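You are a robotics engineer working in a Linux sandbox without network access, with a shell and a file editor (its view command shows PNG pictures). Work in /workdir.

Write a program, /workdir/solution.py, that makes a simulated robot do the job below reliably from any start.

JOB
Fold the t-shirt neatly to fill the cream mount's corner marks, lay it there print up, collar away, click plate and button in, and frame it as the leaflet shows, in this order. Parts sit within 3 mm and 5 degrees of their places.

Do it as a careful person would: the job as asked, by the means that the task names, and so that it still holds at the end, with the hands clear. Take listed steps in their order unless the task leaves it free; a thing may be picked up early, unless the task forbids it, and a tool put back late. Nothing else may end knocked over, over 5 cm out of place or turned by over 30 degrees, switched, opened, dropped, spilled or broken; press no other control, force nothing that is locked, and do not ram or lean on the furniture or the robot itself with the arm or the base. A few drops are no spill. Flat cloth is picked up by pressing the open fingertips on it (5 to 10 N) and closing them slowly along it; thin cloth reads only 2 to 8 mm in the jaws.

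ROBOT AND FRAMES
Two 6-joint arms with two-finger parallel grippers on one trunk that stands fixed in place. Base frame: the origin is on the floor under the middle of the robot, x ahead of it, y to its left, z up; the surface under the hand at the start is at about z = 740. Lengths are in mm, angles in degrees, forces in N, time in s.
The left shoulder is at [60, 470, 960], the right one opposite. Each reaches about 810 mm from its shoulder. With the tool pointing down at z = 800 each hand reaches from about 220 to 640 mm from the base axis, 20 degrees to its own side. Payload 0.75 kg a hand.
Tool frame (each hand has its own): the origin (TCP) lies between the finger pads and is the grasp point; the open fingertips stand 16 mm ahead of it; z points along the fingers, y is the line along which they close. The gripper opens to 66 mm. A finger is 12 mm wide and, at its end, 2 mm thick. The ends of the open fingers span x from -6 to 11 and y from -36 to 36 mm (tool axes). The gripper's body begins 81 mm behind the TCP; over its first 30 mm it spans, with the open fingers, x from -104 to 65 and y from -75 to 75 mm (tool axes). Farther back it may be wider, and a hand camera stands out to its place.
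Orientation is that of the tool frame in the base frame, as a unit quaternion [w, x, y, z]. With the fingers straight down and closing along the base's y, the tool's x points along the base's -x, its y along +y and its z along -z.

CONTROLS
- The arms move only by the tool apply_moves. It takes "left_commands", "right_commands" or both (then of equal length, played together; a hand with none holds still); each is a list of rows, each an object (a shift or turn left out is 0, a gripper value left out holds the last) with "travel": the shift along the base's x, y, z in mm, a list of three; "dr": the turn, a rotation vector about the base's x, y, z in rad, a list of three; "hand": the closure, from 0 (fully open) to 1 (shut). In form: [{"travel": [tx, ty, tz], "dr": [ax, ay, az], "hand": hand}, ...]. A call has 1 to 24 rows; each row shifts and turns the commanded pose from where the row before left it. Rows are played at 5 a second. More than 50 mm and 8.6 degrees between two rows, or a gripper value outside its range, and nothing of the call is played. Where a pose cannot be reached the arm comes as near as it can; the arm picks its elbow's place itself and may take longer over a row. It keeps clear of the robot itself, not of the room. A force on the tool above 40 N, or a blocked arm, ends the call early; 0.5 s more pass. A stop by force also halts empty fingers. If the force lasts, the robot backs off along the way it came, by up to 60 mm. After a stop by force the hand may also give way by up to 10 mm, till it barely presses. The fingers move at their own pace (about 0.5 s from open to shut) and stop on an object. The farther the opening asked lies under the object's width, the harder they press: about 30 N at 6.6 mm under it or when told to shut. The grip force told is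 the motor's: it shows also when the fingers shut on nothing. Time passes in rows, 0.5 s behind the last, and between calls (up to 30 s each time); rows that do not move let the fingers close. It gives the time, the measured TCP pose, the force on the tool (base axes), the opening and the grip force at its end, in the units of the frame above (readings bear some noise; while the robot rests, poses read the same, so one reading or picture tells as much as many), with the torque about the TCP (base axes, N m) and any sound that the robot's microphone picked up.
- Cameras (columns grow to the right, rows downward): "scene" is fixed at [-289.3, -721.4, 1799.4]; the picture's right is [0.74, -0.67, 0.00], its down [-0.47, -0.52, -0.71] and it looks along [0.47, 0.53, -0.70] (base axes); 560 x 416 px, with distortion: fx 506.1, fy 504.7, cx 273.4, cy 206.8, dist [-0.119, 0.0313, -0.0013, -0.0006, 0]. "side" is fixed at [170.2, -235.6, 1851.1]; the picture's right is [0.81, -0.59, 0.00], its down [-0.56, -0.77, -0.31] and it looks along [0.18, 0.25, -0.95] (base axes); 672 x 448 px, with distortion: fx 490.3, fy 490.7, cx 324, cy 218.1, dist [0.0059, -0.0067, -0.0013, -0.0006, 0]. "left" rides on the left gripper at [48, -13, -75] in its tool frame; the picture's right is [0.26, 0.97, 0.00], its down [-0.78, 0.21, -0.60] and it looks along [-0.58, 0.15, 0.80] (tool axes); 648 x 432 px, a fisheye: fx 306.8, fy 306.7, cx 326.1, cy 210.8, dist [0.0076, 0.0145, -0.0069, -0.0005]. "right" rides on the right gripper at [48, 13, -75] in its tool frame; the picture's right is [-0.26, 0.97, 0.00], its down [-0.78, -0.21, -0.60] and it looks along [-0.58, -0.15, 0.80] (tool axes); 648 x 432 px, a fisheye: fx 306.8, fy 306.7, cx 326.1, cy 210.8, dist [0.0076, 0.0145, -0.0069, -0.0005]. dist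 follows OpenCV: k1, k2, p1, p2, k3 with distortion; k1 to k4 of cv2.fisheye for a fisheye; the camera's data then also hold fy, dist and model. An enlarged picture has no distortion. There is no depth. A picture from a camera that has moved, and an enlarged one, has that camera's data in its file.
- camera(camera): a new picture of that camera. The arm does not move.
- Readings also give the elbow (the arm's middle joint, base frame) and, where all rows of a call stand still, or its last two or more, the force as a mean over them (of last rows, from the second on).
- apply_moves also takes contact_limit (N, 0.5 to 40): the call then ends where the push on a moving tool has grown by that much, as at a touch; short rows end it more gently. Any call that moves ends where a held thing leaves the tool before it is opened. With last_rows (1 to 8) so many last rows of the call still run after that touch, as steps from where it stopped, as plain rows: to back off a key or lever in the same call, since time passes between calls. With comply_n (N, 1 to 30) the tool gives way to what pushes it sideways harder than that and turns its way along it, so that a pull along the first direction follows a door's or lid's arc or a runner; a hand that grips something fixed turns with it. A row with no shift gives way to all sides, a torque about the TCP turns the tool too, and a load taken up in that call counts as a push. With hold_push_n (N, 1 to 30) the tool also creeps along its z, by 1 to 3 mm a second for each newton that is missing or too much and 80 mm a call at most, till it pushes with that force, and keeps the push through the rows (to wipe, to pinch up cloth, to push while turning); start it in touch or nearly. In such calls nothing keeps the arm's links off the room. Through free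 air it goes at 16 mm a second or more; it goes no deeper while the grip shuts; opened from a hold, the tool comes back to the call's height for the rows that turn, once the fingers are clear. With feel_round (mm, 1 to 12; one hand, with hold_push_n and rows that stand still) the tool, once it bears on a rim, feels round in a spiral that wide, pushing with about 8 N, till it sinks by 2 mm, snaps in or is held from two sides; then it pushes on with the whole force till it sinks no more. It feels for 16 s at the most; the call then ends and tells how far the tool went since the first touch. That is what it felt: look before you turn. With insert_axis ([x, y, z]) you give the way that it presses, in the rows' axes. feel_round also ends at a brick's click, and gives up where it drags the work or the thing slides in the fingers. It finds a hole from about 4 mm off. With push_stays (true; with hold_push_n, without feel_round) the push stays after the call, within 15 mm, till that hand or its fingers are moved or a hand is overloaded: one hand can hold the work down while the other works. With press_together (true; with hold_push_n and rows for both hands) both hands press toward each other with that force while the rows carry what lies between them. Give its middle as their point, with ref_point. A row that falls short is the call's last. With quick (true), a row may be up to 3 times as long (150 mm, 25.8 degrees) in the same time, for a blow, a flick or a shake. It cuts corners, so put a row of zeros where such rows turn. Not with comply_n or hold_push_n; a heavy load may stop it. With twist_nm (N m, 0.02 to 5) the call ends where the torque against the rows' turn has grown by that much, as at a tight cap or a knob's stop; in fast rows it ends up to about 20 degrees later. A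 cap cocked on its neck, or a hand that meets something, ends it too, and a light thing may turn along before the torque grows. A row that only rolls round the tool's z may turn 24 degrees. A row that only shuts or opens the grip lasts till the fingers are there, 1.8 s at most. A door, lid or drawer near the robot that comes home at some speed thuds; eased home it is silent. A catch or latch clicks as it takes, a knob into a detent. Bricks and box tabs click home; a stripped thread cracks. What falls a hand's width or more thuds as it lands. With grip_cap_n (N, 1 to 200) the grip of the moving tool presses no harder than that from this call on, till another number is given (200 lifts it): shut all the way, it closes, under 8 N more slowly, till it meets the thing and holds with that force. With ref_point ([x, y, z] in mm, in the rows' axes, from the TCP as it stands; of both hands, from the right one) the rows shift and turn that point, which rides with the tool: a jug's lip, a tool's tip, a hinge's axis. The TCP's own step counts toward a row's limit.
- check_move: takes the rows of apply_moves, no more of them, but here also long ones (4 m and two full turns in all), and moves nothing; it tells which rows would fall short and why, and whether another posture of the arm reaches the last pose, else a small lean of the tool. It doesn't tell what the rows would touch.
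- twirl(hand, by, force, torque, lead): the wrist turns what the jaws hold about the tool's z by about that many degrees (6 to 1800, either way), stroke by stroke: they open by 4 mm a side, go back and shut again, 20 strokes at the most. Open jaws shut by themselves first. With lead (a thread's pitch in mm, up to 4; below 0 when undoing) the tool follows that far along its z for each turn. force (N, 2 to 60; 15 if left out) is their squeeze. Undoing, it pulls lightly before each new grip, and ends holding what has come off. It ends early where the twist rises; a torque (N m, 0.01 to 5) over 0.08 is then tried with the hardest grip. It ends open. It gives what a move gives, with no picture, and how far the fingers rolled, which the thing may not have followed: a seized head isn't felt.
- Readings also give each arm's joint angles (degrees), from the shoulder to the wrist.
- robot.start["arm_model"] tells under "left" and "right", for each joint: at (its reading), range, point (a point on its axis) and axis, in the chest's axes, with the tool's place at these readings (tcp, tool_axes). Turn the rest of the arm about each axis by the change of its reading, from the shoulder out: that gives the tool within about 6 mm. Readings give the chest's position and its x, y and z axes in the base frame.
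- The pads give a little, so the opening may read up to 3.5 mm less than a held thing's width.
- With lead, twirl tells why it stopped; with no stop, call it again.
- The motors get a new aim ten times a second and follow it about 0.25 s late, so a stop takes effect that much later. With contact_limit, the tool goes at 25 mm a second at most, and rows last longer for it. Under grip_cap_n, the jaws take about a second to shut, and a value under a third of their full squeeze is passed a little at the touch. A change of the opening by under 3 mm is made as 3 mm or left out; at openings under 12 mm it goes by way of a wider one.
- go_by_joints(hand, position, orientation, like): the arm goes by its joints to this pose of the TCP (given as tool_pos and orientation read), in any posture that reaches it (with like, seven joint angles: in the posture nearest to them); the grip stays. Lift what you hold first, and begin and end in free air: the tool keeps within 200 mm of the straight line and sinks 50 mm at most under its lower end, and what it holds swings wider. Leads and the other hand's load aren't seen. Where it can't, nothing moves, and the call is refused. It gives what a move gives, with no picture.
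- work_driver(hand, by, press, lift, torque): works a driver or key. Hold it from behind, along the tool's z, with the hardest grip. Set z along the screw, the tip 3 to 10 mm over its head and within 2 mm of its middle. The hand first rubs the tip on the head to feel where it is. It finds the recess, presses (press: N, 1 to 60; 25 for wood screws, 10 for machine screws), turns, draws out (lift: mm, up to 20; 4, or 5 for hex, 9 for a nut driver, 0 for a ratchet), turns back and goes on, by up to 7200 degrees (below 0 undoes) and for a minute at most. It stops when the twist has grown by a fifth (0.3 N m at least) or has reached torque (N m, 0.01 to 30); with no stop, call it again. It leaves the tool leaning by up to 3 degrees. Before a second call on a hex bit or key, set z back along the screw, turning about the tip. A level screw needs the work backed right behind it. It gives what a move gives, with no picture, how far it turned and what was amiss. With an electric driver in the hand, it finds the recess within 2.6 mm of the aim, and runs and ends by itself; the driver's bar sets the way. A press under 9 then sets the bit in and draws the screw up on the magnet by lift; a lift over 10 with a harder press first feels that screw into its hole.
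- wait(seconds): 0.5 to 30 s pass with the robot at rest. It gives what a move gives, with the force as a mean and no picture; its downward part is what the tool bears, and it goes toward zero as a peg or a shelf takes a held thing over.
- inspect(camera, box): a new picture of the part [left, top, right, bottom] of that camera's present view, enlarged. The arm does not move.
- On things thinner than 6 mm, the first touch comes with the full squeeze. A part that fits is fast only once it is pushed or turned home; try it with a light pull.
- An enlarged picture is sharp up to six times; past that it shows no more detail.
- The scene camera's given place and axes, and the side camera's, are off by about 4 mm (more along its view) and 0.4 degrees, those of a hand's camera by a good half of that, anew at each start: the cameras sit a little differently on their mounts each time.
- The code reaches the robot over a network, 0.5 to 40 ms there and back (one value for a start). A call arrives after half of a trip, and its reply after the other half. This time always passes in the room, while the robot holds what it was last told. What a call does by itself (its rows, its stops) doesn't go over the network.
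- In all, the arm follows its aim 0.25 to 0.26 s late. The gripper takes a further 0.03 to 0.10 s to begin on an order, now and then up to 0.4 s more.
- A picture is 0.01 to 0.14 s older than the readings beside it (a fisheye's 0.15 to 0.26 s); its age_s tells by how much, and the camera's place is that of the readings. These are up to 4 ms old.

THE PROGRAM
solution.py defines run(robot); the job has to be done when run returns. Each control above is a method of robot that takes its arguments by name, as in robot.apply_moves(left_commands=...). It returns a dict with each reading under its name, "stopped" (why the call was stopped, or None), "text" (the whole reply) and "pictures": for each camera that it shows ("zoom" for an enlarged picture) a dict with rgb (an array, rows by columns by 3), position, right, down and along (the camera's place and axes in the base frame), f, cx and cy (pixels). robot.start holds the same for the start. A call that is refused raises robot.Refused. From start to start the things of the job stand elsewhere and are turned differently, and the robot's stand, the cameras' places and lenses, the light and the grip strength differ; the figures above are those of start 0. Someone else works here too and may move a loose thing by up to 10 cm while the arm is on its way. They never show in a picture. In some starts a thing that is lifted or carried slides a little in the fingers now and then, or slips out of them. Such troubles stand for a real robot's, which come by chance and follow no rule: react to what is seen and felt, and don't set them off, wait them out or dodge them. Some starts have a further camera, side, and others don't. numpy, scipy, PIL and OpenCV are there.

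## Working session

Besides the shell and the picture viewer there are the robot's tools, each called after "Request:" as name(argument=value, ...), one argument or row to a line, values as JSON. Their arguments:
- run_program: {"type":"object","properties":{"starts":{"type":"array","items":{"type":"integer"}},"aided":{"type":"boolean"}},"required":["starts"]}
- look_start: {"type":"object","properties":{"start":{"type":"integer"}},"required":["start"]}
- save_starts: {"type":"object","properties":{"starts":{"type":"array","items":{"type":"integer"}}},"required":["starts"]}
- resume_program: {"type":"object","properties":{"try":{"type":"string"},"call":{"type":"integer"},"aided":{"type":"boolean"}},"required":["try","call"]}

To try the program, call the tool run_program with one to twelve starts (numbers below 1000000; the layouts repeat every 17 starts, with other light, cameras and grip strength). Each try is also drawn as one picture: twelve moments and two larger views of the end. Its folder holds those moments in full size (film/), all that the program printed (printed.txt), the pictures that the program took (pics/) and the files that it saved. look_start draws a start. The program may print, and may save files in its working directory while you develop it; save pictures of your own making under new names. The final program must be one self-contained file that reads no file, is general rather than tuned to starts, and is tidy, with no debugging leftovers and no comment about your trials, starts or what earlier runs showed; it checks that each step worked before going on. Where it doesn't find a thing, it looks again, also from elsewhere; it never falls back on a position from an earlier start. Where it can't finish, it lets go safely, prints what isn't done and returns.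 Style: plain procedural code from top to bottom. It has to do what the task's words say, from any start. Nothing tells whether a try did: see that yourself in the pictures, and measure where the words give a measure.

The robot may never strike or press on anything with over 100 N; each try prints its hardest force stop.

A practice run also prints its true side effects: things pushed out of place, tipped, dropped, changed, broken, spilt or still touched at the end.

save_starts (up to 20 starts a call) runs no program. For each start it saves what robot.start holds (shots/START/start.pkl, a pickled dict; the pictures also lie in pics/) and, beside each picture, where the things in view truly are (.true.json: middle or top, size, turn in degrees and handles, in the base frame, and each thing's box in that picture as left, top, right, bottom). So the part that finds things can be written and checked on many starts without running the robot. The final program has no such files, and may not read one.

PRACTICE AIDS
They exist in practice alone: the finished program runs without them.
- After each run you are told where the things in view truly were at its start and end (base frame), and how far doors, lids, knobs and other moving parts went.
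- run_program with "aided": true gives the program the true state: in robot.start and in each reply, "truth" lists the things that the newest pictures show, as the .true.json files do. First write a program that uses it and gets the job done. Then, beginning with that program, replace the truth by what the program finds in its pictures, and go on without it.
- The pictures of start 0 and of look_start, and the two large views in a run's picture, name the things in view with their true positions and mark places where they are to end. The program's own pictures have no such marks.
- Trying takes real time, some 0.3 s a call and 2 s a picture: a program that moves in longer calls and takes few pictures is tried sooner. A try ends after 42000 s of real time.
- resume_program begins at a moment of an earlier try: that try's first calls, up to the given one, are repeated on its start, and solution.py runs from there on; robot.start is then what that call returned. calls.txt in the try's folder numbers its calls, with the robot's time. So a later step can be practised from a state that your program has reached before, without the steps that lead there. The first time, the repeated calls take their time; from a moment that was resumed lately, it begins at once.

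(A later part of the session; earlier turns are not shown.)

```bash
cd /workdir; ls; wc -l dev/*.py; ls runs | tail -5; cat tools/b; df -h . | tail -1
```

```text
__pycache__
dev
old
pics
runs
shots
solution.py
start0
tools
   67 dev/an.py
  282 dev/base.py
  116 dev/devtools.py
   18 dev/geo.py
  175 dev/p_1vision.py
  184 dev/p_2calib.py
  168 dev/p_3things.py
  335 dev/p_4parts.py
  113 dev/p_5frame.py
  131 dev/p_6shirt.py
  259 dev/p_7fold.py
   30 dev/p_8run.py
 1878 total
048_start314
048_start315
048_start318
048_start320
048_start321
#!/bin/bash
# usage: tools/b exp.py  (experiment on stdin if no file)
cd /workdir
cat dev/base.py $(ls dev/p_*.py 2>/dev/null) dev/devtools.py > solution.py
cat >> solution.py
python3 -m py_compile solution.py && date
/dev/vda        252G  7.0G   75G   9% /
```

```bash
cd /workdir; cat dev/base.py
```

```text
"""Folds the t-shirt onto the mount, clicks plate and button in and sets the frame round it."""
import re
from types import SimpleNamespace

import cv2
import numpy as np
from scipy.optimize import least_squares
from scipy.spatial import cKDTree
from scipy.spatial.transform import Rotation

HANDS = ('left', 'right')
SIDE = {'left': 1, 'right': -1}
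UP = np.array([0.0, 0.0, 1.0])
TABLE = 740.0
BOARD = TABLE + 9
TIP = 16.0
UPPER_ARM, FOREARM, WRIST, ELBOW_SET = 305.9, 300.0, 199.8, 11.3
STIFFNESS = 1000 * np.array([230, 230, 200, 80, 80, 80])

robot = None
S = SimpleNamespace()


class Stuck(Exception):
    """A step of the job could not be done."""


# ---------------------------------------------------------------- geometry

def vec(*a):
    return np.array(a, float)


def norm(v):
    return float(np.linalg.norm(v))


def unit(v):
    return np.asarray(v, float) / max(norm(v), 1e-9)


def turn(rotation_vector):
    return Rotation.from_rotvec(rotation_vector).as_matrix()


def rotvec(R):
    return Rotation.from_matrix(R).as_rotvec()


def about_up(angle):
    return turn(UP * np.radians(angle))


def heading(angle):
    return about_up(angle)[:, 0]


def angle_of(v):
    return float(np.degrees(np.arctan2(v[1], v[0])))


def nearest(angle, to, period=180):
    return to + (angle - to + period / 2) % period - period / 2


def level(p, z=TABLE):
    return vec(p[0], p[1], z)


def attitude(yaw=0.0, lean=(0.0, 0.0)):
    """Fingers down, turned by yaw from closing along y, tips leaning toward lean (degrees, in x and y)."""
    return turn(np.radians([lean[1], -lean[0], 0.0])) @ about_up(yaw) @ np.diag([-1.0, 1.0, -1.0])


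# ---------------------------------------------------------------- the arms

def shoulder(hand):
    return vec(60, 470 * SIDE[hand], 960)


def bearing(hand, p):
    return angle_of(np.asarray(p, float) - shoulder(hand))


def posture(hand, p, R):
    """Elbow and wrist for a tool pose, and the arm's margin to being stretched out or straight in the wrist."""
    wrist = p - WRIST * R[:, 2]
    w = wrist - shoulder(hand)
    d, outward = norm(w), unit(level(w, 0))
    spread = np.arccos(np.clip((UPPER_ARM ** 2 + d * d - FOREARM ** 2) / (2 * UPPER_ARM * d), -1, 1))
    tilt = np.arctan2(norm(w[:2]), w[2]) - spread
    elbow = shoulder(hand) + UPPER_ARM * (np.sin(tilt) * outward + np.cos(tilt) * UP)
    forearm_lean, tool_lean = (np.degrees(np.arctan2(v @ outward, -v[2])) for v in (wrist - elbow, R[:, 2]))
    return elbow, wrist, min(UPPER_ARM + FOREARM - 4 - d, 4 * (67 + ELBOW_SET - np.degrees(tilt)), forearm_lean - tool_lean)


def arm_effects(hand, p, R, point):
    """Shift of a point on the tool and turn of the tool, for a radian of each joint and a mm of the arm's foot."""
    elbow, wrist, _ = posture(hand, p, R)
    across, forearm = heading(bearing(hand, wrist) + 90), unit(wrist - elbow)
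    axes = [(shoulder(hand), UP), (shoulder(hand), across), (elbow, across), (wrist, forearm),
            (wrist, unit(np.cross(forearm, R[:, 2]))), (wrist, R[:, 2])]
    return np.c_[np.transpose([np.r_[np.cross(axis, point - origin), axis] for origin, axis in axes]), np.eye(6, 3)]


def offset_pose(hand, p, R, sign):
    """From a pose as read to the true one (sign 1) or back (sign -1)."""
    x = sign * arm_effects(hand, p, R, p) @ S.arm_error[hand]
    return p + x[:3], turn(x[3:]) @ R


def read_pose(hand):
    w, x, y, z = S.now[hand + '_orientation']
    return vec(*S.now[hand + '_tool_pos']), Rotation.from_quat([x, y, z, w]).as_matrix()


def pose(hand):
    """True place of the fingertips' middle, and attitude."""
    p, R = offset_pose(hand, *read_pose(hand), 1)
    return p + TIP * R[:, 2], R


def tip_of(hand):
    return pose(hand)[0]


def aim_of(hand):
    return S.aim[hand][0]


def force(hand):
    return vec(*S.now[hand + '_contact_force'])


def gap(hand):
    return S.now[hand + '_finger_gap']


def note(reply):
    S.now.update({k: v for k, v in reply.items() if k != 'pictures'})
    S.clicks += bool(re.search(r'heard.*(snap|click)', reply['text']))
    return reply


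def command_for(hand, p, R, push):
    """The pose to command so that the arm comes to read p, R while its fingertips push down with a force.

    It leads by the joints' sag, by their friction and by how far they yield to that force.
    """
    J = arm_effects(hand, p, R, p)[:, :6]
    before, Q = S.reading[hand]
    weights = np.repeat([1, 200], 3)
    turned = np.linalg.lstsq(J * weights[:, None], np.r_[p - before, rotvec(R @ Q.T)] * weights, rcond=0.02)[0]
    S.sense[hand], S.reading[hand] = np.clip(S.sense[hand] + np.degrees(turned) / 0.12, -1, 1), (p, R)
    elbow, wrist, _ = posture(hand, p, R)
    reach, forearm = norm((wrist - shoulder(hand))[:2]), norm((wrist - elbow)[:2])
    sag, play = vec(0, -0.0024 * reach, -0.002 * forearm, 0, 0, 0), vec(0.28, 0.0013 * reach, 0.0019 * forearm, 0.06, 0.12, 0.28)
    yielded = -push * arm_effects(hand, p, R, p + TIP * R[:, 2])[2, :6] / STIFFNESS
    lead = J @ (np.radians(sag + play * S.sense[hand]) + yielded)
    return p + lead[:3], turn(lead[3:]) @ R


def take_stand(hand, keep_aim=False):
    """Reckons the next rows from where the hand has got to."""
    if not keep_aim:
        S.aim[hand], S.push[hand] = pose(hand), 0.0
    S.reading[hand] = read_pose(hand)
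    S.sent[hand] = command_for(hand, *read_pose(hand), S.push[hand])


def begin(given):
    global robot
    robot = given
    S.now, S.reading, S.sent, S.aim, S.opening, S.push = {}, {}, {}, {}, {}, {}
    S.sense = {h: np.zeros(6) for h in HANDS}
    S.arm_error = {h: np.zeros(9) for h in HANDS}
    S.lens_error = {name: np.zeros(6) for name in robot.start['pictures']}
    S.cameras = {name: {**c, 'rgb': None, 'size': c['rgb'].shape[1::-1]} for name, c in robot.start['pictures'].items()}
    S.tint = {name: tint_of(c) for name, c in robot.start['pictures'].items()}
    S.clicks, S.shirt_laid, S.seen = 0, False, {}
    note(robot.start)
    for h in HANDS:
        take_stand(h)
        S.opening[h] = min(gap(h), 66.0)


def spare_reach(hand, tip, R):
    return posture(hand, tip - TIP * R[:, 2], R)[2]


def within_reach(hand, tip, R):
    """The attitude, leant outward or inward as little as the arm needs to get to this point."""
    axis, leant = heading(bearing(hand, tip) - 90), []
    for angle in sorted(range(-35, 55), key=abs):
        leant.append(turn(np.radians(angle) * axis) @ R)
        if spare_reach(hand, tip, leant[-1]) > 8:
            return leant[-1]
    return max(leant, key=lambda each: spare_reach(hand, tip, each))


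def way(tip=None, R=None, opening=None, push=0.0, speed=240.0, rows=1):
    """A waypoint of the fingertips; place, attitude and opening stay as they are if left out."""
    return SimpleNamespace(state=(tip, R, opening, push), speed=speed, rows=rows)


def plan(legs):
    """Poses, openings and pushes, row by row, for legs that each give a waypoint by hand. The hands keep in step."""
    hands = [h for h in HANDS if any(h in leg for leg in legs)]
    at = {h: (*S.aim[h], S.opening[h], S.push[h]) for h in hands}
    steps = []
    for leg in legs:
        to, n = dict(at), 1
        for h, w in leg.items():
            to[h] = tuple(old if new is None else new for old, new in zip(at[h], w.state))
            angle = np.degrees(norm(rotvec(to[h][1] @ at[h][1].T)))
            n = max(n, w.rows, int(np.ceil(norm(to[h][0] - at[h][0]) * 5 / w.speed - 1e-6)), int(np.ceil(angle / 8)))
        for s in np.arange(1, n + 1) / n:
            step = {}
            for h in hands:
                tip, opening, push = (at[h][i] + s * (to[h][i] - at[h][i]) for i in (0, 2, 3))
                step[h] = (tip, within_reach(h, tip, turn(s * rotvec(to[h][1] @ at[h][1].T)) @ at[h][1]), opening, push)
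            steps.append(step)
        at = to
    return steps


def rows_for(step):
    """Command rows by hand that lead to one planned step, each within a row's limits."""
    moves = {}
    for h, (tip, R, opening, push) in step.items():
        p, Q = command_for(h, *offset_pose(h, tip - TIP * R[:, 2], R, -1), push)
        moves[h] = (p - S.sent[h][0], rotvec(Q @ S.sent[h][1].T), 1 - float(np.clip(opening, 0, 66)) / 66)
        S.sent[h], S.aim[h], S.opening[h], S.push[h] = (p, Q), (tip, R), opening, push
    n = 1 + int(max(max(norm(shift) / 49.9, np.degrees(norm(spin)) / 8.55) for shift, spin, _ in moves.values()))
    return n * [{h: {'travel': (shift / n).tolist(), 'dr': (spin / n).tolist(), 'hand': closure}
                 for h, (shift, spin, closure) in moves.items()}]


def move(legs, **options):
    """Plays the legs, going on past any step that falls short. False if the robot was stopped."""
    steps = plan(legs)
    hands = list(steps[0])
    while steps:
        rows = [(index, row) for index, step in enumerate(steps) for row in rows_for(step)]
        for played in (rows[first:first + 24] for first in range(0, len(rows), 24)):
            reply = note(robot.apply_moves(**{h + '_commands': [row[h] for _, row in played] for h in hands}, **options))
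            short = re.search(r'out of reach.*?row (\d+)', reply['text'])
            if short or reply['stopped']:
                break
        for h in hands:
            take_stand(h, keep_aim=not reply['stopped'])
        if reply['stopped']:
            return False
        steps = steps[played[int(short[1]) - 1 if short else -1][0] + 1:]
    return True


def go(hand, *ways, **options):
    return move([{hand: w} for w in ways], **options)


def go_both(*pairs, **options):
    return move([dict(zip(HANDS, pair)) for pair in pairs], **options)


def settle(*hands, within=1.5, degrees=1.0, rounds=3):
    """Goes on toward their aims till the hands rest there."""
    for _ in range(rounds):
        off = [h for h in hands if norm((aim_of(h) - tip_of(h)) * (1, 1, 0.6)) > within
               or np.degrees(norm(rotvec(S.aim[h][1] @ pose(h)[1].T))) > degrees]
        if not off or not move([{h: way() for h in off}]):
            break


def home_in(hand, tip, R, within=0.6):
    """Comes down to a pose, each time by the same way, so that the joints' friction errs alike and can be allowed for."""
    aside = 5 * heading(bearing(hand, tip) + 135)
    for _ in range(3):
        go(hand, way(tip + aside + 8 * UP, R), way(), way(tip + 8 * UP), way(tip, speed=20))
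        if norm((tip_of(hand) - tip)[:2]) < within:
            break
    S.aim[hand] = level(tip_of(hand), tip[2]), pose(hand)[1]
```

```bash
cd /workdir; cat dev/p_1vision.py dev/p_2calib.py
```

```text
# ---------------------------------------------------------------- cameras

def project(c, points):
    d = np.asarray(points, float) - c['position']
    x, y, z = d @ c['right'], d @ c['down'], d @ c['along']
    k = c.get('dist')
    if c.get('model') == 'fisheye':
        r = np.maximum(np.hypot(x, y), 1e-9)
        t = np.minimum(np.arctan2(r, z), 1.5)
        g = t * (1 + k[0] * t ** 2 + k[1] * t ** 4 + k[2] * t ** 6 + k[3] * t ** 8) / r
        u, v = x * g, y * g
    else:
        z = np.maximum(z, 1e-3)
        u, v = x / z, y / z
        if k is not None:
            r2 = np.minimum(u * u + v * v, 1.5)
            g = 1 + k[0] * r2 + k[1] * r2 ** 2 + k[4] * r2 ** 3
            u, v = (u * g + 2 * k[2] * u * v + k[3] * (r2 + 2 * u * u),
                    v * g + k[2] * (r2 + 2 * v * v) + 2 * k[3] * u * v)
    return np.stack([c['f'] * u + c['cx'], c.get('fy', c['f']) * v + c['cy']], -1)


def sample(image, uv, border=np.nan):
    flat = np.asarray(uv, np.float32).reshape(len(uv), -1, 2)
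    values = cv2.remap(image, flat[..., 0], flat[..., 1], cv2.INTER_LINEAR, borderValue=border)
    return values.reshape(uv.shape[:-1] + image.shape[2:])


def moved(c, x):
    R = turn(x[3:])
    return {**c, 'position': c['position'] + x[:3], **{k: R @ c[k] for k in ('right', 'down', 'along')}}


def tint_of(c):
    """Gains that give the table its usual green in a camera's pictures."""
    rgb = chart(c, vec(450, 0, TABLE), (200, 450), 4.0).rgb
    red, warm = hues(rgb)
    table = (abs(warm - red - 0.36) < 0.2) & (rgb[..., 1] > 50) & (rgb.max(-1) < 240)
    return np.exp([-np.median(np.r_[red[table] + 0.2, 0]), 0, np.median(np.r_[warm[table] - 0.15, 0])])


def corrected(name, c):
    """A picture without its colour cast and with its camera at the calibrated pose."""
    x = S.lens_error[name]
    if name in HANDS:
        p, R = read_pose(name)
        x = np.r_[R @ x[:3], R @ x[3:]] + arm_effects(name, p, R, c['position']) @ S.arm_error[name]
    if c['rgb'] is not None:
        c = {**c, 'rgb': np.where(c['rgb'] < 254, np.minimum(c['rgb'] * S.tint[name] + 0.5, 255), 255).astype(np.uint8)}
    return moved(c, x)


def picture(name):
    return corrected(name, robot.camera(camera=name)['pictures'][name])


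def enlarged(name, c, centre, half, axes=np.eye(3)):
    """An enlarged picture of a square in the plane of the first two axes, from the camera that c describes."""
    size = vec(*S.cameras[name]['size'])
    uv = project(c, centre + half * vec([1, 1, 0], [1, -1, 0], [-1, 1, 0], [-1, -1, 0]) @ axes.T)
    box = np.r_[np.clip(uv.min(0), 0, size - 40), np.clip(uv.max(0), 40, size)]
    return corrected(name, robot.inspect(camera=name, box=[int(v) for v in box])['pictures']['zoom'])


def fixed_cameras():
    """Names of the fixed cameras; first the overhead one, which looks down most steeply."""
    return sorted(set(S.cameras) - set(HANDS), key=lambda name: S.cameras[name]['along'][2])


def view(name, centre, half):
    return enlarged(name, corrected(name, S.cameras[name]), centre, half)


def chart(c, centre, half, step=1.0, axes=np.eye(3)):
    """The picture laid onto the plane through centre; rows go along the first axis, columns along the second."""
    s, t = (np.arange(-h, h + step / 2, step) for h in np.broadcast_to(half, 2))
    points = centre + np.stack(np.meshgrid(s, t, [0.0], indexing='ij'), -1)[:, :, 0] @ axes.T
    return SimpleNamespace(rgb=sample(c['rgb'], project(c, points), 0), points=points, step=step)


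def square_to(eye, centre):
    """Axes of the plane through a point that lies square to the line of sight; the third points at the eye."""
    toward = unit(eye - centre)
    across = unit(np.cross(UP, toward))
    return np.c_[np.cross(across, toward), across, toward]


def hues(rgb):
    """Logarithms of red over green and of green over blue."""
    v = np.log(cv2.blur(rgb.astype(np.float32), (3, 3)) + 2)
    return v[..., 0] - v[..., 1], v[..., 1] - v[..., 2]


def yellow(rgb):
    red, warm = hues(rgb)
    return (red > -0.07) & (warm - 0.7 * red > 0.42) & (rgb.max(-1) > 40)


def green(rgb):
    red, warm = hues(rgb)
    return (warm - red > 0.19) & (red < -0.04)


def blue(rgb):
    return (hues(rgb)[1] < -0.15) & (rgb[..., 2] > 30)


def white(rgb):
    red, warm = hues(rgb)
    return (abs(warm - red) < 0.19) & (abs(red) < 0.12) & (rgb[..., 1] > 70)


def pale(rgb):
    red, warm = hues(rgb)
    return (red > -0.08) & (red < 0.25) & (abs(warm - 0.7 * red - 0.1) < 0.3) & (rgb[..., 1] > 0.45 * np.percentile(rgb[..., 1], 99))


def disc(n):
    return cv2.getStructuringElement(cv2.MORPH_ELLIPSE, (int(n) | 1, int(n) | 1))


def opened(mask, n):
    return cv2.morphologyEx(mask.astype(np.uint8), cv2.MORPH_OPEN, disc(n)) > 0


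def closed(mask, n):
    return cv2.morphologyEx(mask.astype(np.uint8), cv2.MORPH_CLOSE, disc(n)) > 0


def outlines(m, mask):
    """Outlines of the patches of a mask on a chart, in the base frame, the largest first."""
    found = cv2.findContours(mask.astype(np.uint8), cv2.RETR_LIST, cv2.CHAIN_APPROX_NONE)[0]
    return [m.points[line[:, 0, 1], line[:, 0, 0]] for line in sorted(found, key=cv2.contourArea, reverse=True)]


def area(line):
    return cv2.contourArea(line[:, :2].astype(np.float32))


def box_round(line, toward=0.0):
    """The tightest rectangle round an outline: middle, yaw (the one nearest to toward), length and width."""
    yaw = nearest(cv2.minAreaRect(line[:, :2].astype(np.float32))[2], toward, 90)
    local = line @ about_up(yaw)
    length, width = np.ptp(local[:, :2], axis=0)
    return SimpleNamespace(middle=about_up(yaw) @ (local.min(0) + local.max(0)) / 2, yaw=yaw, length=length, width=width)


def off_box(half):
    return lambda q: (abs(q[:, :2]) - half).max(1)


def fit_solid(views, distance, height, top, R, spreads, scale):
    """Pose of an upright prism whose silhouette fits the outlines seen from each eye, and the outlines' misses.

    distance tells how far points lie outside its cross-section; spreads, how far off the first guess may be.
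    """
    eyes = np.vstack([np.broadcast_to(eye, line.shape) for eye, line in views])
    rays = np.vstack([line for _, line in views]) - eyes

    def misses(x, use):
        Q = turn(x[3:]) @ R
        start, ahead = (eyes[use] - top - x[:3]) @ Q, rays[use] @ Q
        return np.min([distance(start - ahead * (start[:, 2:] + depth) / ahead[:, 2:])
                       for depth in np.linspace(0, height, 7 if height else 1)], 0)

    def softened(y, use, tolerance):
        off = misses(y, use)
        return np.r_[np.sign(off) * np.sqrt(np.log1p((off / tolerance) ** 2) * 30 / max(len(off), 1)) * tolerance / scale, y / spreads]

    x, every = np.zeros(6), slice(None)
    for tolerance in (4 * scale, 2 * scale, scale):
        x = least_squares(softened, x, args=(abs(misses(x, every)) < 5 * tolerance, tolerance), x_scale=spreads, ftol=1e-4).x
    return SimpleNamespace(top=top + x[:3], R=turn(x[3:]) @ R, misses=abs(misses(x, every)))


# ---------------------------------------------------------------- the mount, and calibration by it

MOUNT = vec(135, 95)
MARKS = vec(90, 76.2)


def on_mount(x, y, z=BOARD):
    return level(S.mount + vec(x, y, 0), z)


def spot_mount(c, centre, half):
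    """Middle of the pale rectangle of the mount's size, or None."""
    m = chart(c, centre, half, 4.0)
    mask = pale(m.rgb).astype(np.float32)
    inner, outer = (tuple(int(v) for v in (MOUNT[::-1] + rim) / 2) for rim in (0, 20))
    inside, whole = (cv2.boxFilter(mask, -1, k, normalize=False, borderType=cv2.BORDER_CONSTANT) for k in (inner, outer))
    score = inside / np.prod(inner) - (whole - inside) / (np.prod(outer) - np.prod(inner))
    return m.points[np.unravel_index(score.argmax(), score.shape)] if score.max() > 0.55 else None


def mount_lines():
    """Points along the mount's edges and corner marks, the ways across them, and which lie on marks."""
    points, across, marks = [], [], []
    for corner in vec([1, 1], [-1, 1], [-1, -1], [1, -1]):
        for axis in np.eye(2):
            along = corner * axis[::-1]
            for half, inward, mark in ((MOUNT, np.linspace(6, MOUNT @ abs(along) - 4, 12), False),
                                       (MARKS, np.linspace(4, 13, 4), True)):
                points += [on_mount(*(corner * half - along * s)) for s in inward]
                across += len(inward) * [np.r_[corner * axis, 0]]
                marks += len(inward) * [mark]
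    return np.array(points), np.array(across), np.array(marks)


def sight_mount(c, x=np.zeros(6), reaches=(16, 8, 5, 3, 3)):
    """How far a picture's camera stands off its pose, judged by the mount, and the covariance of that; or None."""
    shade = cv2.GaussianBlur(c['rgb'][..., 0].astype(np.float32), (0, 0), 0.7)
    shade[cv2.dilate(opened(c['rgb'].max(2) < 62, 11).astype(np.uint8), disc(7)) > 0] = np.nan
    points, across, marks = mount_lines()
    index = np.arange(len(points))
    for reach in reaches:
        seen = moved(c, x)
        uv = project(seen, points)
        normal = (project(seen, points + np.cross(across, UP)) - uv)[:, ::-1] * (1, -1)
        normal *= np.sign(((project(seen, points + across) - uv) * normal).sum(1, keepdims=True))
        normal /= np.maximum(np.linalg.norm(normal, axis=1, keepdims=True), 1e-9)
        s = np.arange(-reach - 3, reach + 3.1, 0.5)
        probe = sample(shade, uv[:, None] + s[:, None] * normal[:, None])
        score = np.nan_to_num(np.where(marks[:, None], np.minimum(probe[:, :-12], probe[:, 12:]) - probe[:, 6:-6],
                                       probe[:, 4:-8] - probe[:, 8:-4]))
        k = np.clip(score.argmax(1), 1, score.shape[1] - 2)
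        before, peak, after = (score[index, k + i] for i in (-1, 0, 1))
        found = uv + normal * (s[k + 6] + 0.25 * np.clip((before - after) / (before - 2 * peak + after - 1e-6), -2, 2))[:, None]
        use = (peak > 20) & (~marks | (reach < 6))

        def misses(y):
            return np.r_[((project(moved(c, y), points[use]) - found[use]) * normal[use]).sum(1), y[:3] / 60, y[3:] / 0.3]

        fit = least_squares(misses, x, loss='cauchy', f_scale=reach / 6, x_scale=[1, 1, 1, 0.005, 0.005, 0.005])
        x = fit.x
    good = abs(fit.fun[:-6]) < 0.7
    if good.sum() < 60 or marks[use][good].sum() < 6:
        return None
    return x, 0.5 ** 2 * np.linalg.inv(fit.jac.T @ fit.jac + 1e-9 * np.eye(6))


def sight_mount_afar(c):
    """The same for a camera that may be some degrees off."""
    found = spot_mount(c, S.mount, 330)
    if found is None:
        return None
    return sight_mount(c, np.r_[0, 0, 0, np.cross(unit(found - c['position']), unit(S.mount - c['position']))])


def sight_fingers(hand, pictures):
    """Shift of a hand's camera in tool axes, judged by where the open fingers' corners show; or None."""
    c, (p, R) = pictures[-1], read_pose(hand)
    shade = np.max([each['rgb'][..., 1] for each in pictures], 0).astype(np.float32)
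    corners = p + vec([8.7, gap(hand) / 2 + 1, TIP], [8.7, -gap(hand) / 2 - 1, TIP]) @ R.T
    window = np.stack(np.meshgrid(*2 * [np.arange(-26, 26, 0.25)]), -1)
    found = []
    for corner in corners:
        uv = project(c, corner)
        ahead = window @ unit(project(c, corner + R @ vec(1, 0, 1)) - uv)
        patch = sample(shade, uv + window, 0)
        dark = opened(patch < (np.percentile(patch, 5) + np.percentile(patch[ahead > 5], 15)) / 2, 5)
        if not dark.any():
            return None
        found.append(uv + window[dark & (ahead > ahead[dark].max() - 0.5)].mean(0))
    fit = least_squares(lambda x: np.r_[(project(c, corners - R @ x) - found).ravel(), x / 10], np.zeros(3))
    return fit.x if abs(fit.fun).max() < 1.5 and norm(fit.x) < 9 else None


def sightings_by(hand, stands):
    """Sightings of the mount by a hand's camera, each with what the unknown errors would add to it."""
    sightings, pictures = [], []
    for tip in stands:
        if len(sightings) == 3:
            break
        go(hand, way(tip, attitude(angle_of(S.mount - tip)), 66), way())
        c, (p, R) = picture(hand), read_pose(hand)
        pictures.append(c)
        sighting = sight_mount_afar(c)
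        if sighting is not None:
            effects = np.c_[np.kron(np.eye(2), R), arm_effects(hand, p, R, c['position'])]
            sightings.append((hand, 1, effects, sighting[0], sighting[1] + np.diag(np.repeat([0.6, 0.0025], 3) ** 2)))
    if len(sightings) < 2:
        raise Stuck('the %s hand could not be calibrated on the mount' % hand)
    shift = sight_fingers(hand, pictures)
    if shift is not None:
        sightings.append((hand, 0, np.eye(3, 15), shift, 0.7 ** 2 * np.eye(3)))
    return sightings


def solve_errors(sightings):
    """Finds the mount's place and the errors of cameras and joints that explain the sightings best."""
    spreads = {'mount': vec(30, 30)}
    for name in S.cameras:
        spreads[name] = (np.repeat([2.5, 0.004, 0.015, 0.005, 0.04, 6], [3, 3, 1, 2, 3, 3]) if name in HANDS
                         else np.repeat([5, 0.008], 3))
    ends = dict(zip(spreads, np.cumsum([len(v) for v in spreads.values()])))
    columns = {name: slice(ends[name] - len(spreads[name]), ends[name]) for name in spreads}
    weight = np.diag(np.concatenate(list(spreads.values())) ** -2.0)
    pull = np.zeros(len(weight))
    for name, by_mount, effects, x, covariance in sightings:
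        A = np.zeros((len(x), len(weight)))
        A[:, columns['mount']] = -by_mount * np.eye(len(x), 2)
        A[:, columns[name]] = effects
        weight += A.T @ np.linalg.solve(covariance, A)
        pull += A.T @ np.linalg.solve(covariance, x)
    errors = np.linalg.solve(weight, pull)
    S.mount = S.mount + np.r_[errors[:2], 0]
    for name in S.cameras:
        S.lens_error[name] = errors[columns[name]][:6]
    for h in HANDS:
        S.arm_error[h] = errors[columns[h]][6:]
        take_stand(h)


def clearance(hand, tip, points):
    """How far an arm keeps from the overhead camera's lines of sight to some points."""
    elbow, wrist, _ = posture(hand, tip, attitude())
    eye = S.cameras[fixed_cameras()[0]]['position']
    arm = np.vstack([np.linspace(a, b, 8) for a, b in ((shoulder(hand), elbow), (elbow, wrist), (wrist, tip))])
    return np.linalg.norm(np.cross((arm - eye)[:, None], [unit(p - eye) for p in points]), axis=2).min()


def rest(hand):
    """The waypoint where a hand is out of the overhead camera's way, above all to the place being watched."""
    table = [vec(x, y, TABLE) for x in (250, 420, 600) for y in range(-450, 301, 75)]
    watched = [S.watched + vec(x, y, 0) for x in (-170, 0, 170) for y in (-170, 0, 170)]
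    stands = ((170, 640, 1040), (70, 680, 1040), (260, 850, 950), (70, 910, 950), (330, 600, 1000), (480, 680, 950), (380, 880, 950))
    tip = max((vec(x, y * SIDE[hand], z) for x, y, z in stands),
              key=lambda each: min(clearance(hand, each, table), 85) + 4 * min(clearance(hand, each, watched), 75))
    return way(tip, attitude(bearing(hand, tip) - 27 * SIDE[hand]))


def stand_back(*hands):
    move([{h: way(level(aim_of(h), max(aim_of(h)[2], 860))) for h in hands}, {h: rest(h) for h in hands}])


def calibrate():
    S.watched = vec(470, -250, TABLE)
    go_both([rest(h) for h in HANDS], [way(), way()])
    for name in 2 * fixed_cameras():
        S.mount = spot_mount(picture(name), vec(480, -100, BOARD), (340, 700))
        if S.mount is not None:
            break
    else:
        raise Stuck('the mount was not found')
    sightings = []
    for name in fixed_cameras():
        sighting = sight_mount_afar(view(name, S.mount, 200))
        if sighting is not None:
            sightings.append((name, 1, np.eye(6), *sighting))
    y = max(S.mount[1] + 300, -60)
    stands = {'right': [on_mount(-150, 0, 920), on_mount(-20, -110, 930), vec(420, y - 100, 960)],
              'left': [vec(370, y, 990), vec(470, y + 10, 930), vec(330, y - 60, 920)]}
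    for h in ('right', 'left'):
        sightings += sightings_by(h, stands[h] + [tip + 70 * UP for tip in stands[h]])
        go(h, rest(h))
    solve_errors(sightings)
```

```bash
cd /workdir; cat dev/p_3things.py
```

```text
# ---------------------------------------------------------------- finding things

FRAME, FRAME_WALL, FRAME_HEIGHT = vec(150.5, 110.5), 13.6, 48.0
FRAME_TOP = TABLE + FRAME_HEIGHT
LABEL, BUTTON_RADIUS, PART_HEIGHT, PEG = vec(30, 8), 12.0, 10.0, 7.0
PART_TOP = TABLE + PEG + PART_HEIGHT
BUTTON_STANCES = ((0, 12.0), (32, 10.2), (93, 12.2), (180, 5.0))
LYING, HELD = vec(8, 8, 0.1, 0.001, 0.001, 0.05), vec(8, 8, 8, 0.05, 0.05, 0.05)


def spot_frame(c, centre, half):
    """Rough pose of the frame as it lies on the table, or None."""
    top, foot = (chart(c, level(centre, z), half, 4.0) for z in (FRAME_TOP - 3, TABLE + 3))
    walls = (white(top.rgb) & white(foot.rgb)).astype(np.float32)
    grid = np.stack(np.meshgrid(*2 * [np.arange(-200, 201, 4.0)], [0.0], indexing='ij'), -1).reshape(-1, 3)
    best, found = 0.3, None
    for yaw in range(-90, 90, 3):
        off = off_box(FRAME)(grid @ about_up(yaw)).reshape(101, 101) + FRAME_WALL / 2
        on, beside = (cv2.filter2D(walls, -1, band / band.sum(), borderType=cv2.BORDER_CONSTANT)
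                      for band in (abs(off) < 6, abs(abs(off) - 14) < 5))
        score = on - beside
        if score.max() > best:
            best = score.max()
            found = SimpleNamespace(top=level(top.points[np.unravel_index(score.argmax(), score.shape)], FRAME_TOP), R=about_up(yaw))
    return found


def sight_frame(cameras, guess, spreads):
    """The frame's pose, refined on its outline against the table, or None."""
    views = []
    for name in cameras:
        c = view(name, guess.top, 215)
        m = chart(c, guess.top - 24 * UP, FRAME + 45, 0.7, about_up(angle_of(guess.R[:, 0])))
        lit = cv2.erode((m.rgb.max(-1) > 45).astype(np.uint8), disc(7))
        table = closed(opened(green(m.rgb), 3), 3)
        edge = table ^ np.roll(table, 1, 0) | table ^ np.roll(table, 1, 1)
        views.append((c['position'], m.points[edge & (lit > 0)][::4]))
    fit = fit_solid(views, off_box(FRAME), FRAME_HEIGHT, guess.top, guess.R, spreads, 0.5)
    return fit if (fit.misses < 1.2).sum() > 110 * len(views) else None


def lying_frame(name, guess):
    """The frame's pose where it lies, or None. Over the mount it may lie askew."""
    if abs(guess.top - S.mount)[1] < MOUNT[1] + abs(guess.R[1, :2]) @ FRAME:
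        return sight_frame(fixed_cameras(), guess, HELD)
    return sight_frame([name], guess, LYING)


def find_frame(near=None):
    for name in 2 * fixed_cameras():
        found = near and lying_frame(name, near)
        if not found:
            guess = spot_frame(picture(name), on_mount(-20, 300), (260, 620))
            found = guess and lying_frame(name, guess)
        if found:
            return found
    raise Stuck('the frame was not found')


def spot_button(c, centre, half, step=1.0):
    """Outline of the blue button, or None."""
    m = chart(c, centre, half, step)
    lines = [line for line in outlines(m, opened(closed(blue(m.rgb), 3 / step), 8 / step))
             if max(200, 1.1 * np.linalg.norm(line - line.mean(0), axis=1).max() ** 2) < area(line) < 1000]
    return min(lines, key=lambda line: norm(line.mean(0) - centre), default=None)


def spot_label(c, centre, half, step=1.0):
    """Outline of the plate's bright label within its dark rim, or None."""
    m = chart(c, centre, half, step)
    red = m.rgb[..., 0]
    brightest, coloured = cv2.dilate(red, disc(max(3 / step, 7))), ~green(m.rgb) & (red > 55)
    for share in (0.6, 0.75, 0.85, 0.45):
        for line in outlines(m, coloured & (red > share * brightest)):
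            if 450 < area(line) < 1150:
                box = box_round(line)
                width, length = sorted((box.length, box.width))
                if abs(length - 2 * LABEL[0]) < 6 and 9 < width < 19 and area(line) > 0.8 * length * width:
                    return line
    return None


def long_way(line):
    box = box_round(line)
    return box.middle, box.yaw + 90 * (box.width > box.length)


def sight_plate(c, line):
    """Pose of the plate's top from its label's outline, its first axis the way that the words run."""
    middle, yaw = long_way(line)
    fit = min((fit_solid([(c['position'], line[::3])], off_box(LABEL), 0, middle, about_up(yaw) @ turn([roll, 0, 0]),
                         vec(5, 5, 5, 0.4, 0.1, 0.2), 0.2) for roll in (-0.5, 0, 0.5)),
              key=lambda each: np.minimum(each.misses, 0.5).mean())
    s, t = np.arange(-21, 21.1, 0.25), np.arange(-1.5, 1.6, 0.25)
    shade = sample(c['rgb'][..., 0].astype(np.float32),
                   project(c, fit.top + s[:, None, None] * fit.R[:, 0] + t[:, None] * fit.R[:, 1]), 0).mean(1)
    first_gap, last_gap = (shade[abs(s - at) < 0.9].mean() / shade[abs(abs(s - at) - 2.8) < 1.3].mean() for at in (-17, 17))
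    if last_gap > first_gap:
        fit.R = fit.R @ about_up(180)
    say('words', round(abs(first_gap - last_gap), 2))
    return fit


def tangent_planes(c, line, ways):
    """Outward normals of the planes through the camera that touch an outline from some directions."""
    rays = line - c['position']
    ahead = unit(rays.mean(0))
    ways = ways - np.outer(np.dot(ways, ahead), ahead)
    normals = ways - np.outer((rays / (rays @ ahead)[:, None] @ ways.T).max(0), ahead)
    return normals / np.linalg.norm(normals, axis=1, keepdims=True)


def fit_button(c, normals, middle, R, spreads):
    """The button with these axes, its disc shifted from middle so as to touch the planes best.

    Its cost tells how badly it fits, and whether the brown peg shows where it should.
    """
    slope = normals @ R[:, 2]
    extent = (BUTTON_RADIUS - 1) * np.sqrt(1 - np.minimum(slope ** 2, 1)) + (PART_HEIGHT / 2 - 1) * abs(slope) + 1
    off = wanted = normals @ (c['position'] - middle) - extent
    for tolerance in (30, 2, 1, 0.5, 0.25, 0.25, 0.25):
        weighted = normals.T * 12 / len(off) / (tolerance ** 2 + off ** 2) * max(tolerance / 0.25, 1) ** 2
        shift = np.linalg.solve(weighted @ normals + np.diag(spreads ** -2.0), weighted @ wanted)
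        off = wanted - normals @ shift
    cost = 6 * np.log1p((off / 0.25) ** 2).mean() + norm(shift / spreads) ** 2 / 2
    peg = middle + shift - 9.5 * R[:, 2]
    if unit(c['position'] - peg) @ R[:, 2] < 0.25:
        cost += 2 if np.median(hues(chart(c, peg, 1.2, 0.3, square_to(c['position'], peg)).rgb)[0]) < 0.13 else -2
    return SimpleNamespace(top=middle + shift + PART_HEIGHT / 2 * R[:, 2], R=R, cost=cost)


def ground_under(p):
    """Height of what a part rests on at a place, and how well that is known."""
    off = abs(p - S.mount)[:2]
    if S.shirt_laid and (off < MARKS + 3).all():
        return BOARD + 12, 8
    return (BOARD if (off < MOUNT).all() else TABLE), (4 if abs(max(off - MOUNT)) < 12 else 1.5)


def sight_button(c, line):
    """Pose of a button that stands on its peg, has tipped, stands on its rim or lies upside down."""
    normals = tangent_planes(c, line, [heading(angle) for angle in range(0, 360, 6)])
    ray, (ground, spread) = line.mean(0) - c['position'], ground_under(line.mean(0))
    fits = [fit_button(c, normals, c['position'] + ray * (ground + height - c['position'][2]) / ray[2],
                       about_up(yaw) @ turn([0, np.radians(tilt), 0]), vec(20, 20, spread))
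            for tilt, height in BUTTON_STANCES for yaw in range(0, 360 if tilt % 180 else 1, 10)]
    best = min(fits[1:], key=lambda each: each.cost)
    say('costs', round(fits[0].cost, 2), round(best.cost, 2))
    return best if best.cost < 0.7 * fits[0].cost - 0.2 else fits[0]


def middle_of(part):
    return part.top - PART_HEIGHT / 2 * part.R[:, 2]


def tilt_of(thing):
    return float(np.degrees(np.arccos(np.clip(thing.R[2, 2], -1, 1))))


def find_hole(c, place):
    """The peg hole near where it is expected, or None."""
    m = chart(c, place, 11, 0.2)
    red = m.rgb[..., 0]
    dots = [line.mean(0) for line in outlines(m, red < 0.55 * np.percentile(red, 70))
            if 9 < area(line) < 30 and np.ptp(line, axis=0).max() < 7]
    return min(dots, key=lambda dot: norm(dot - place), default=None)
```

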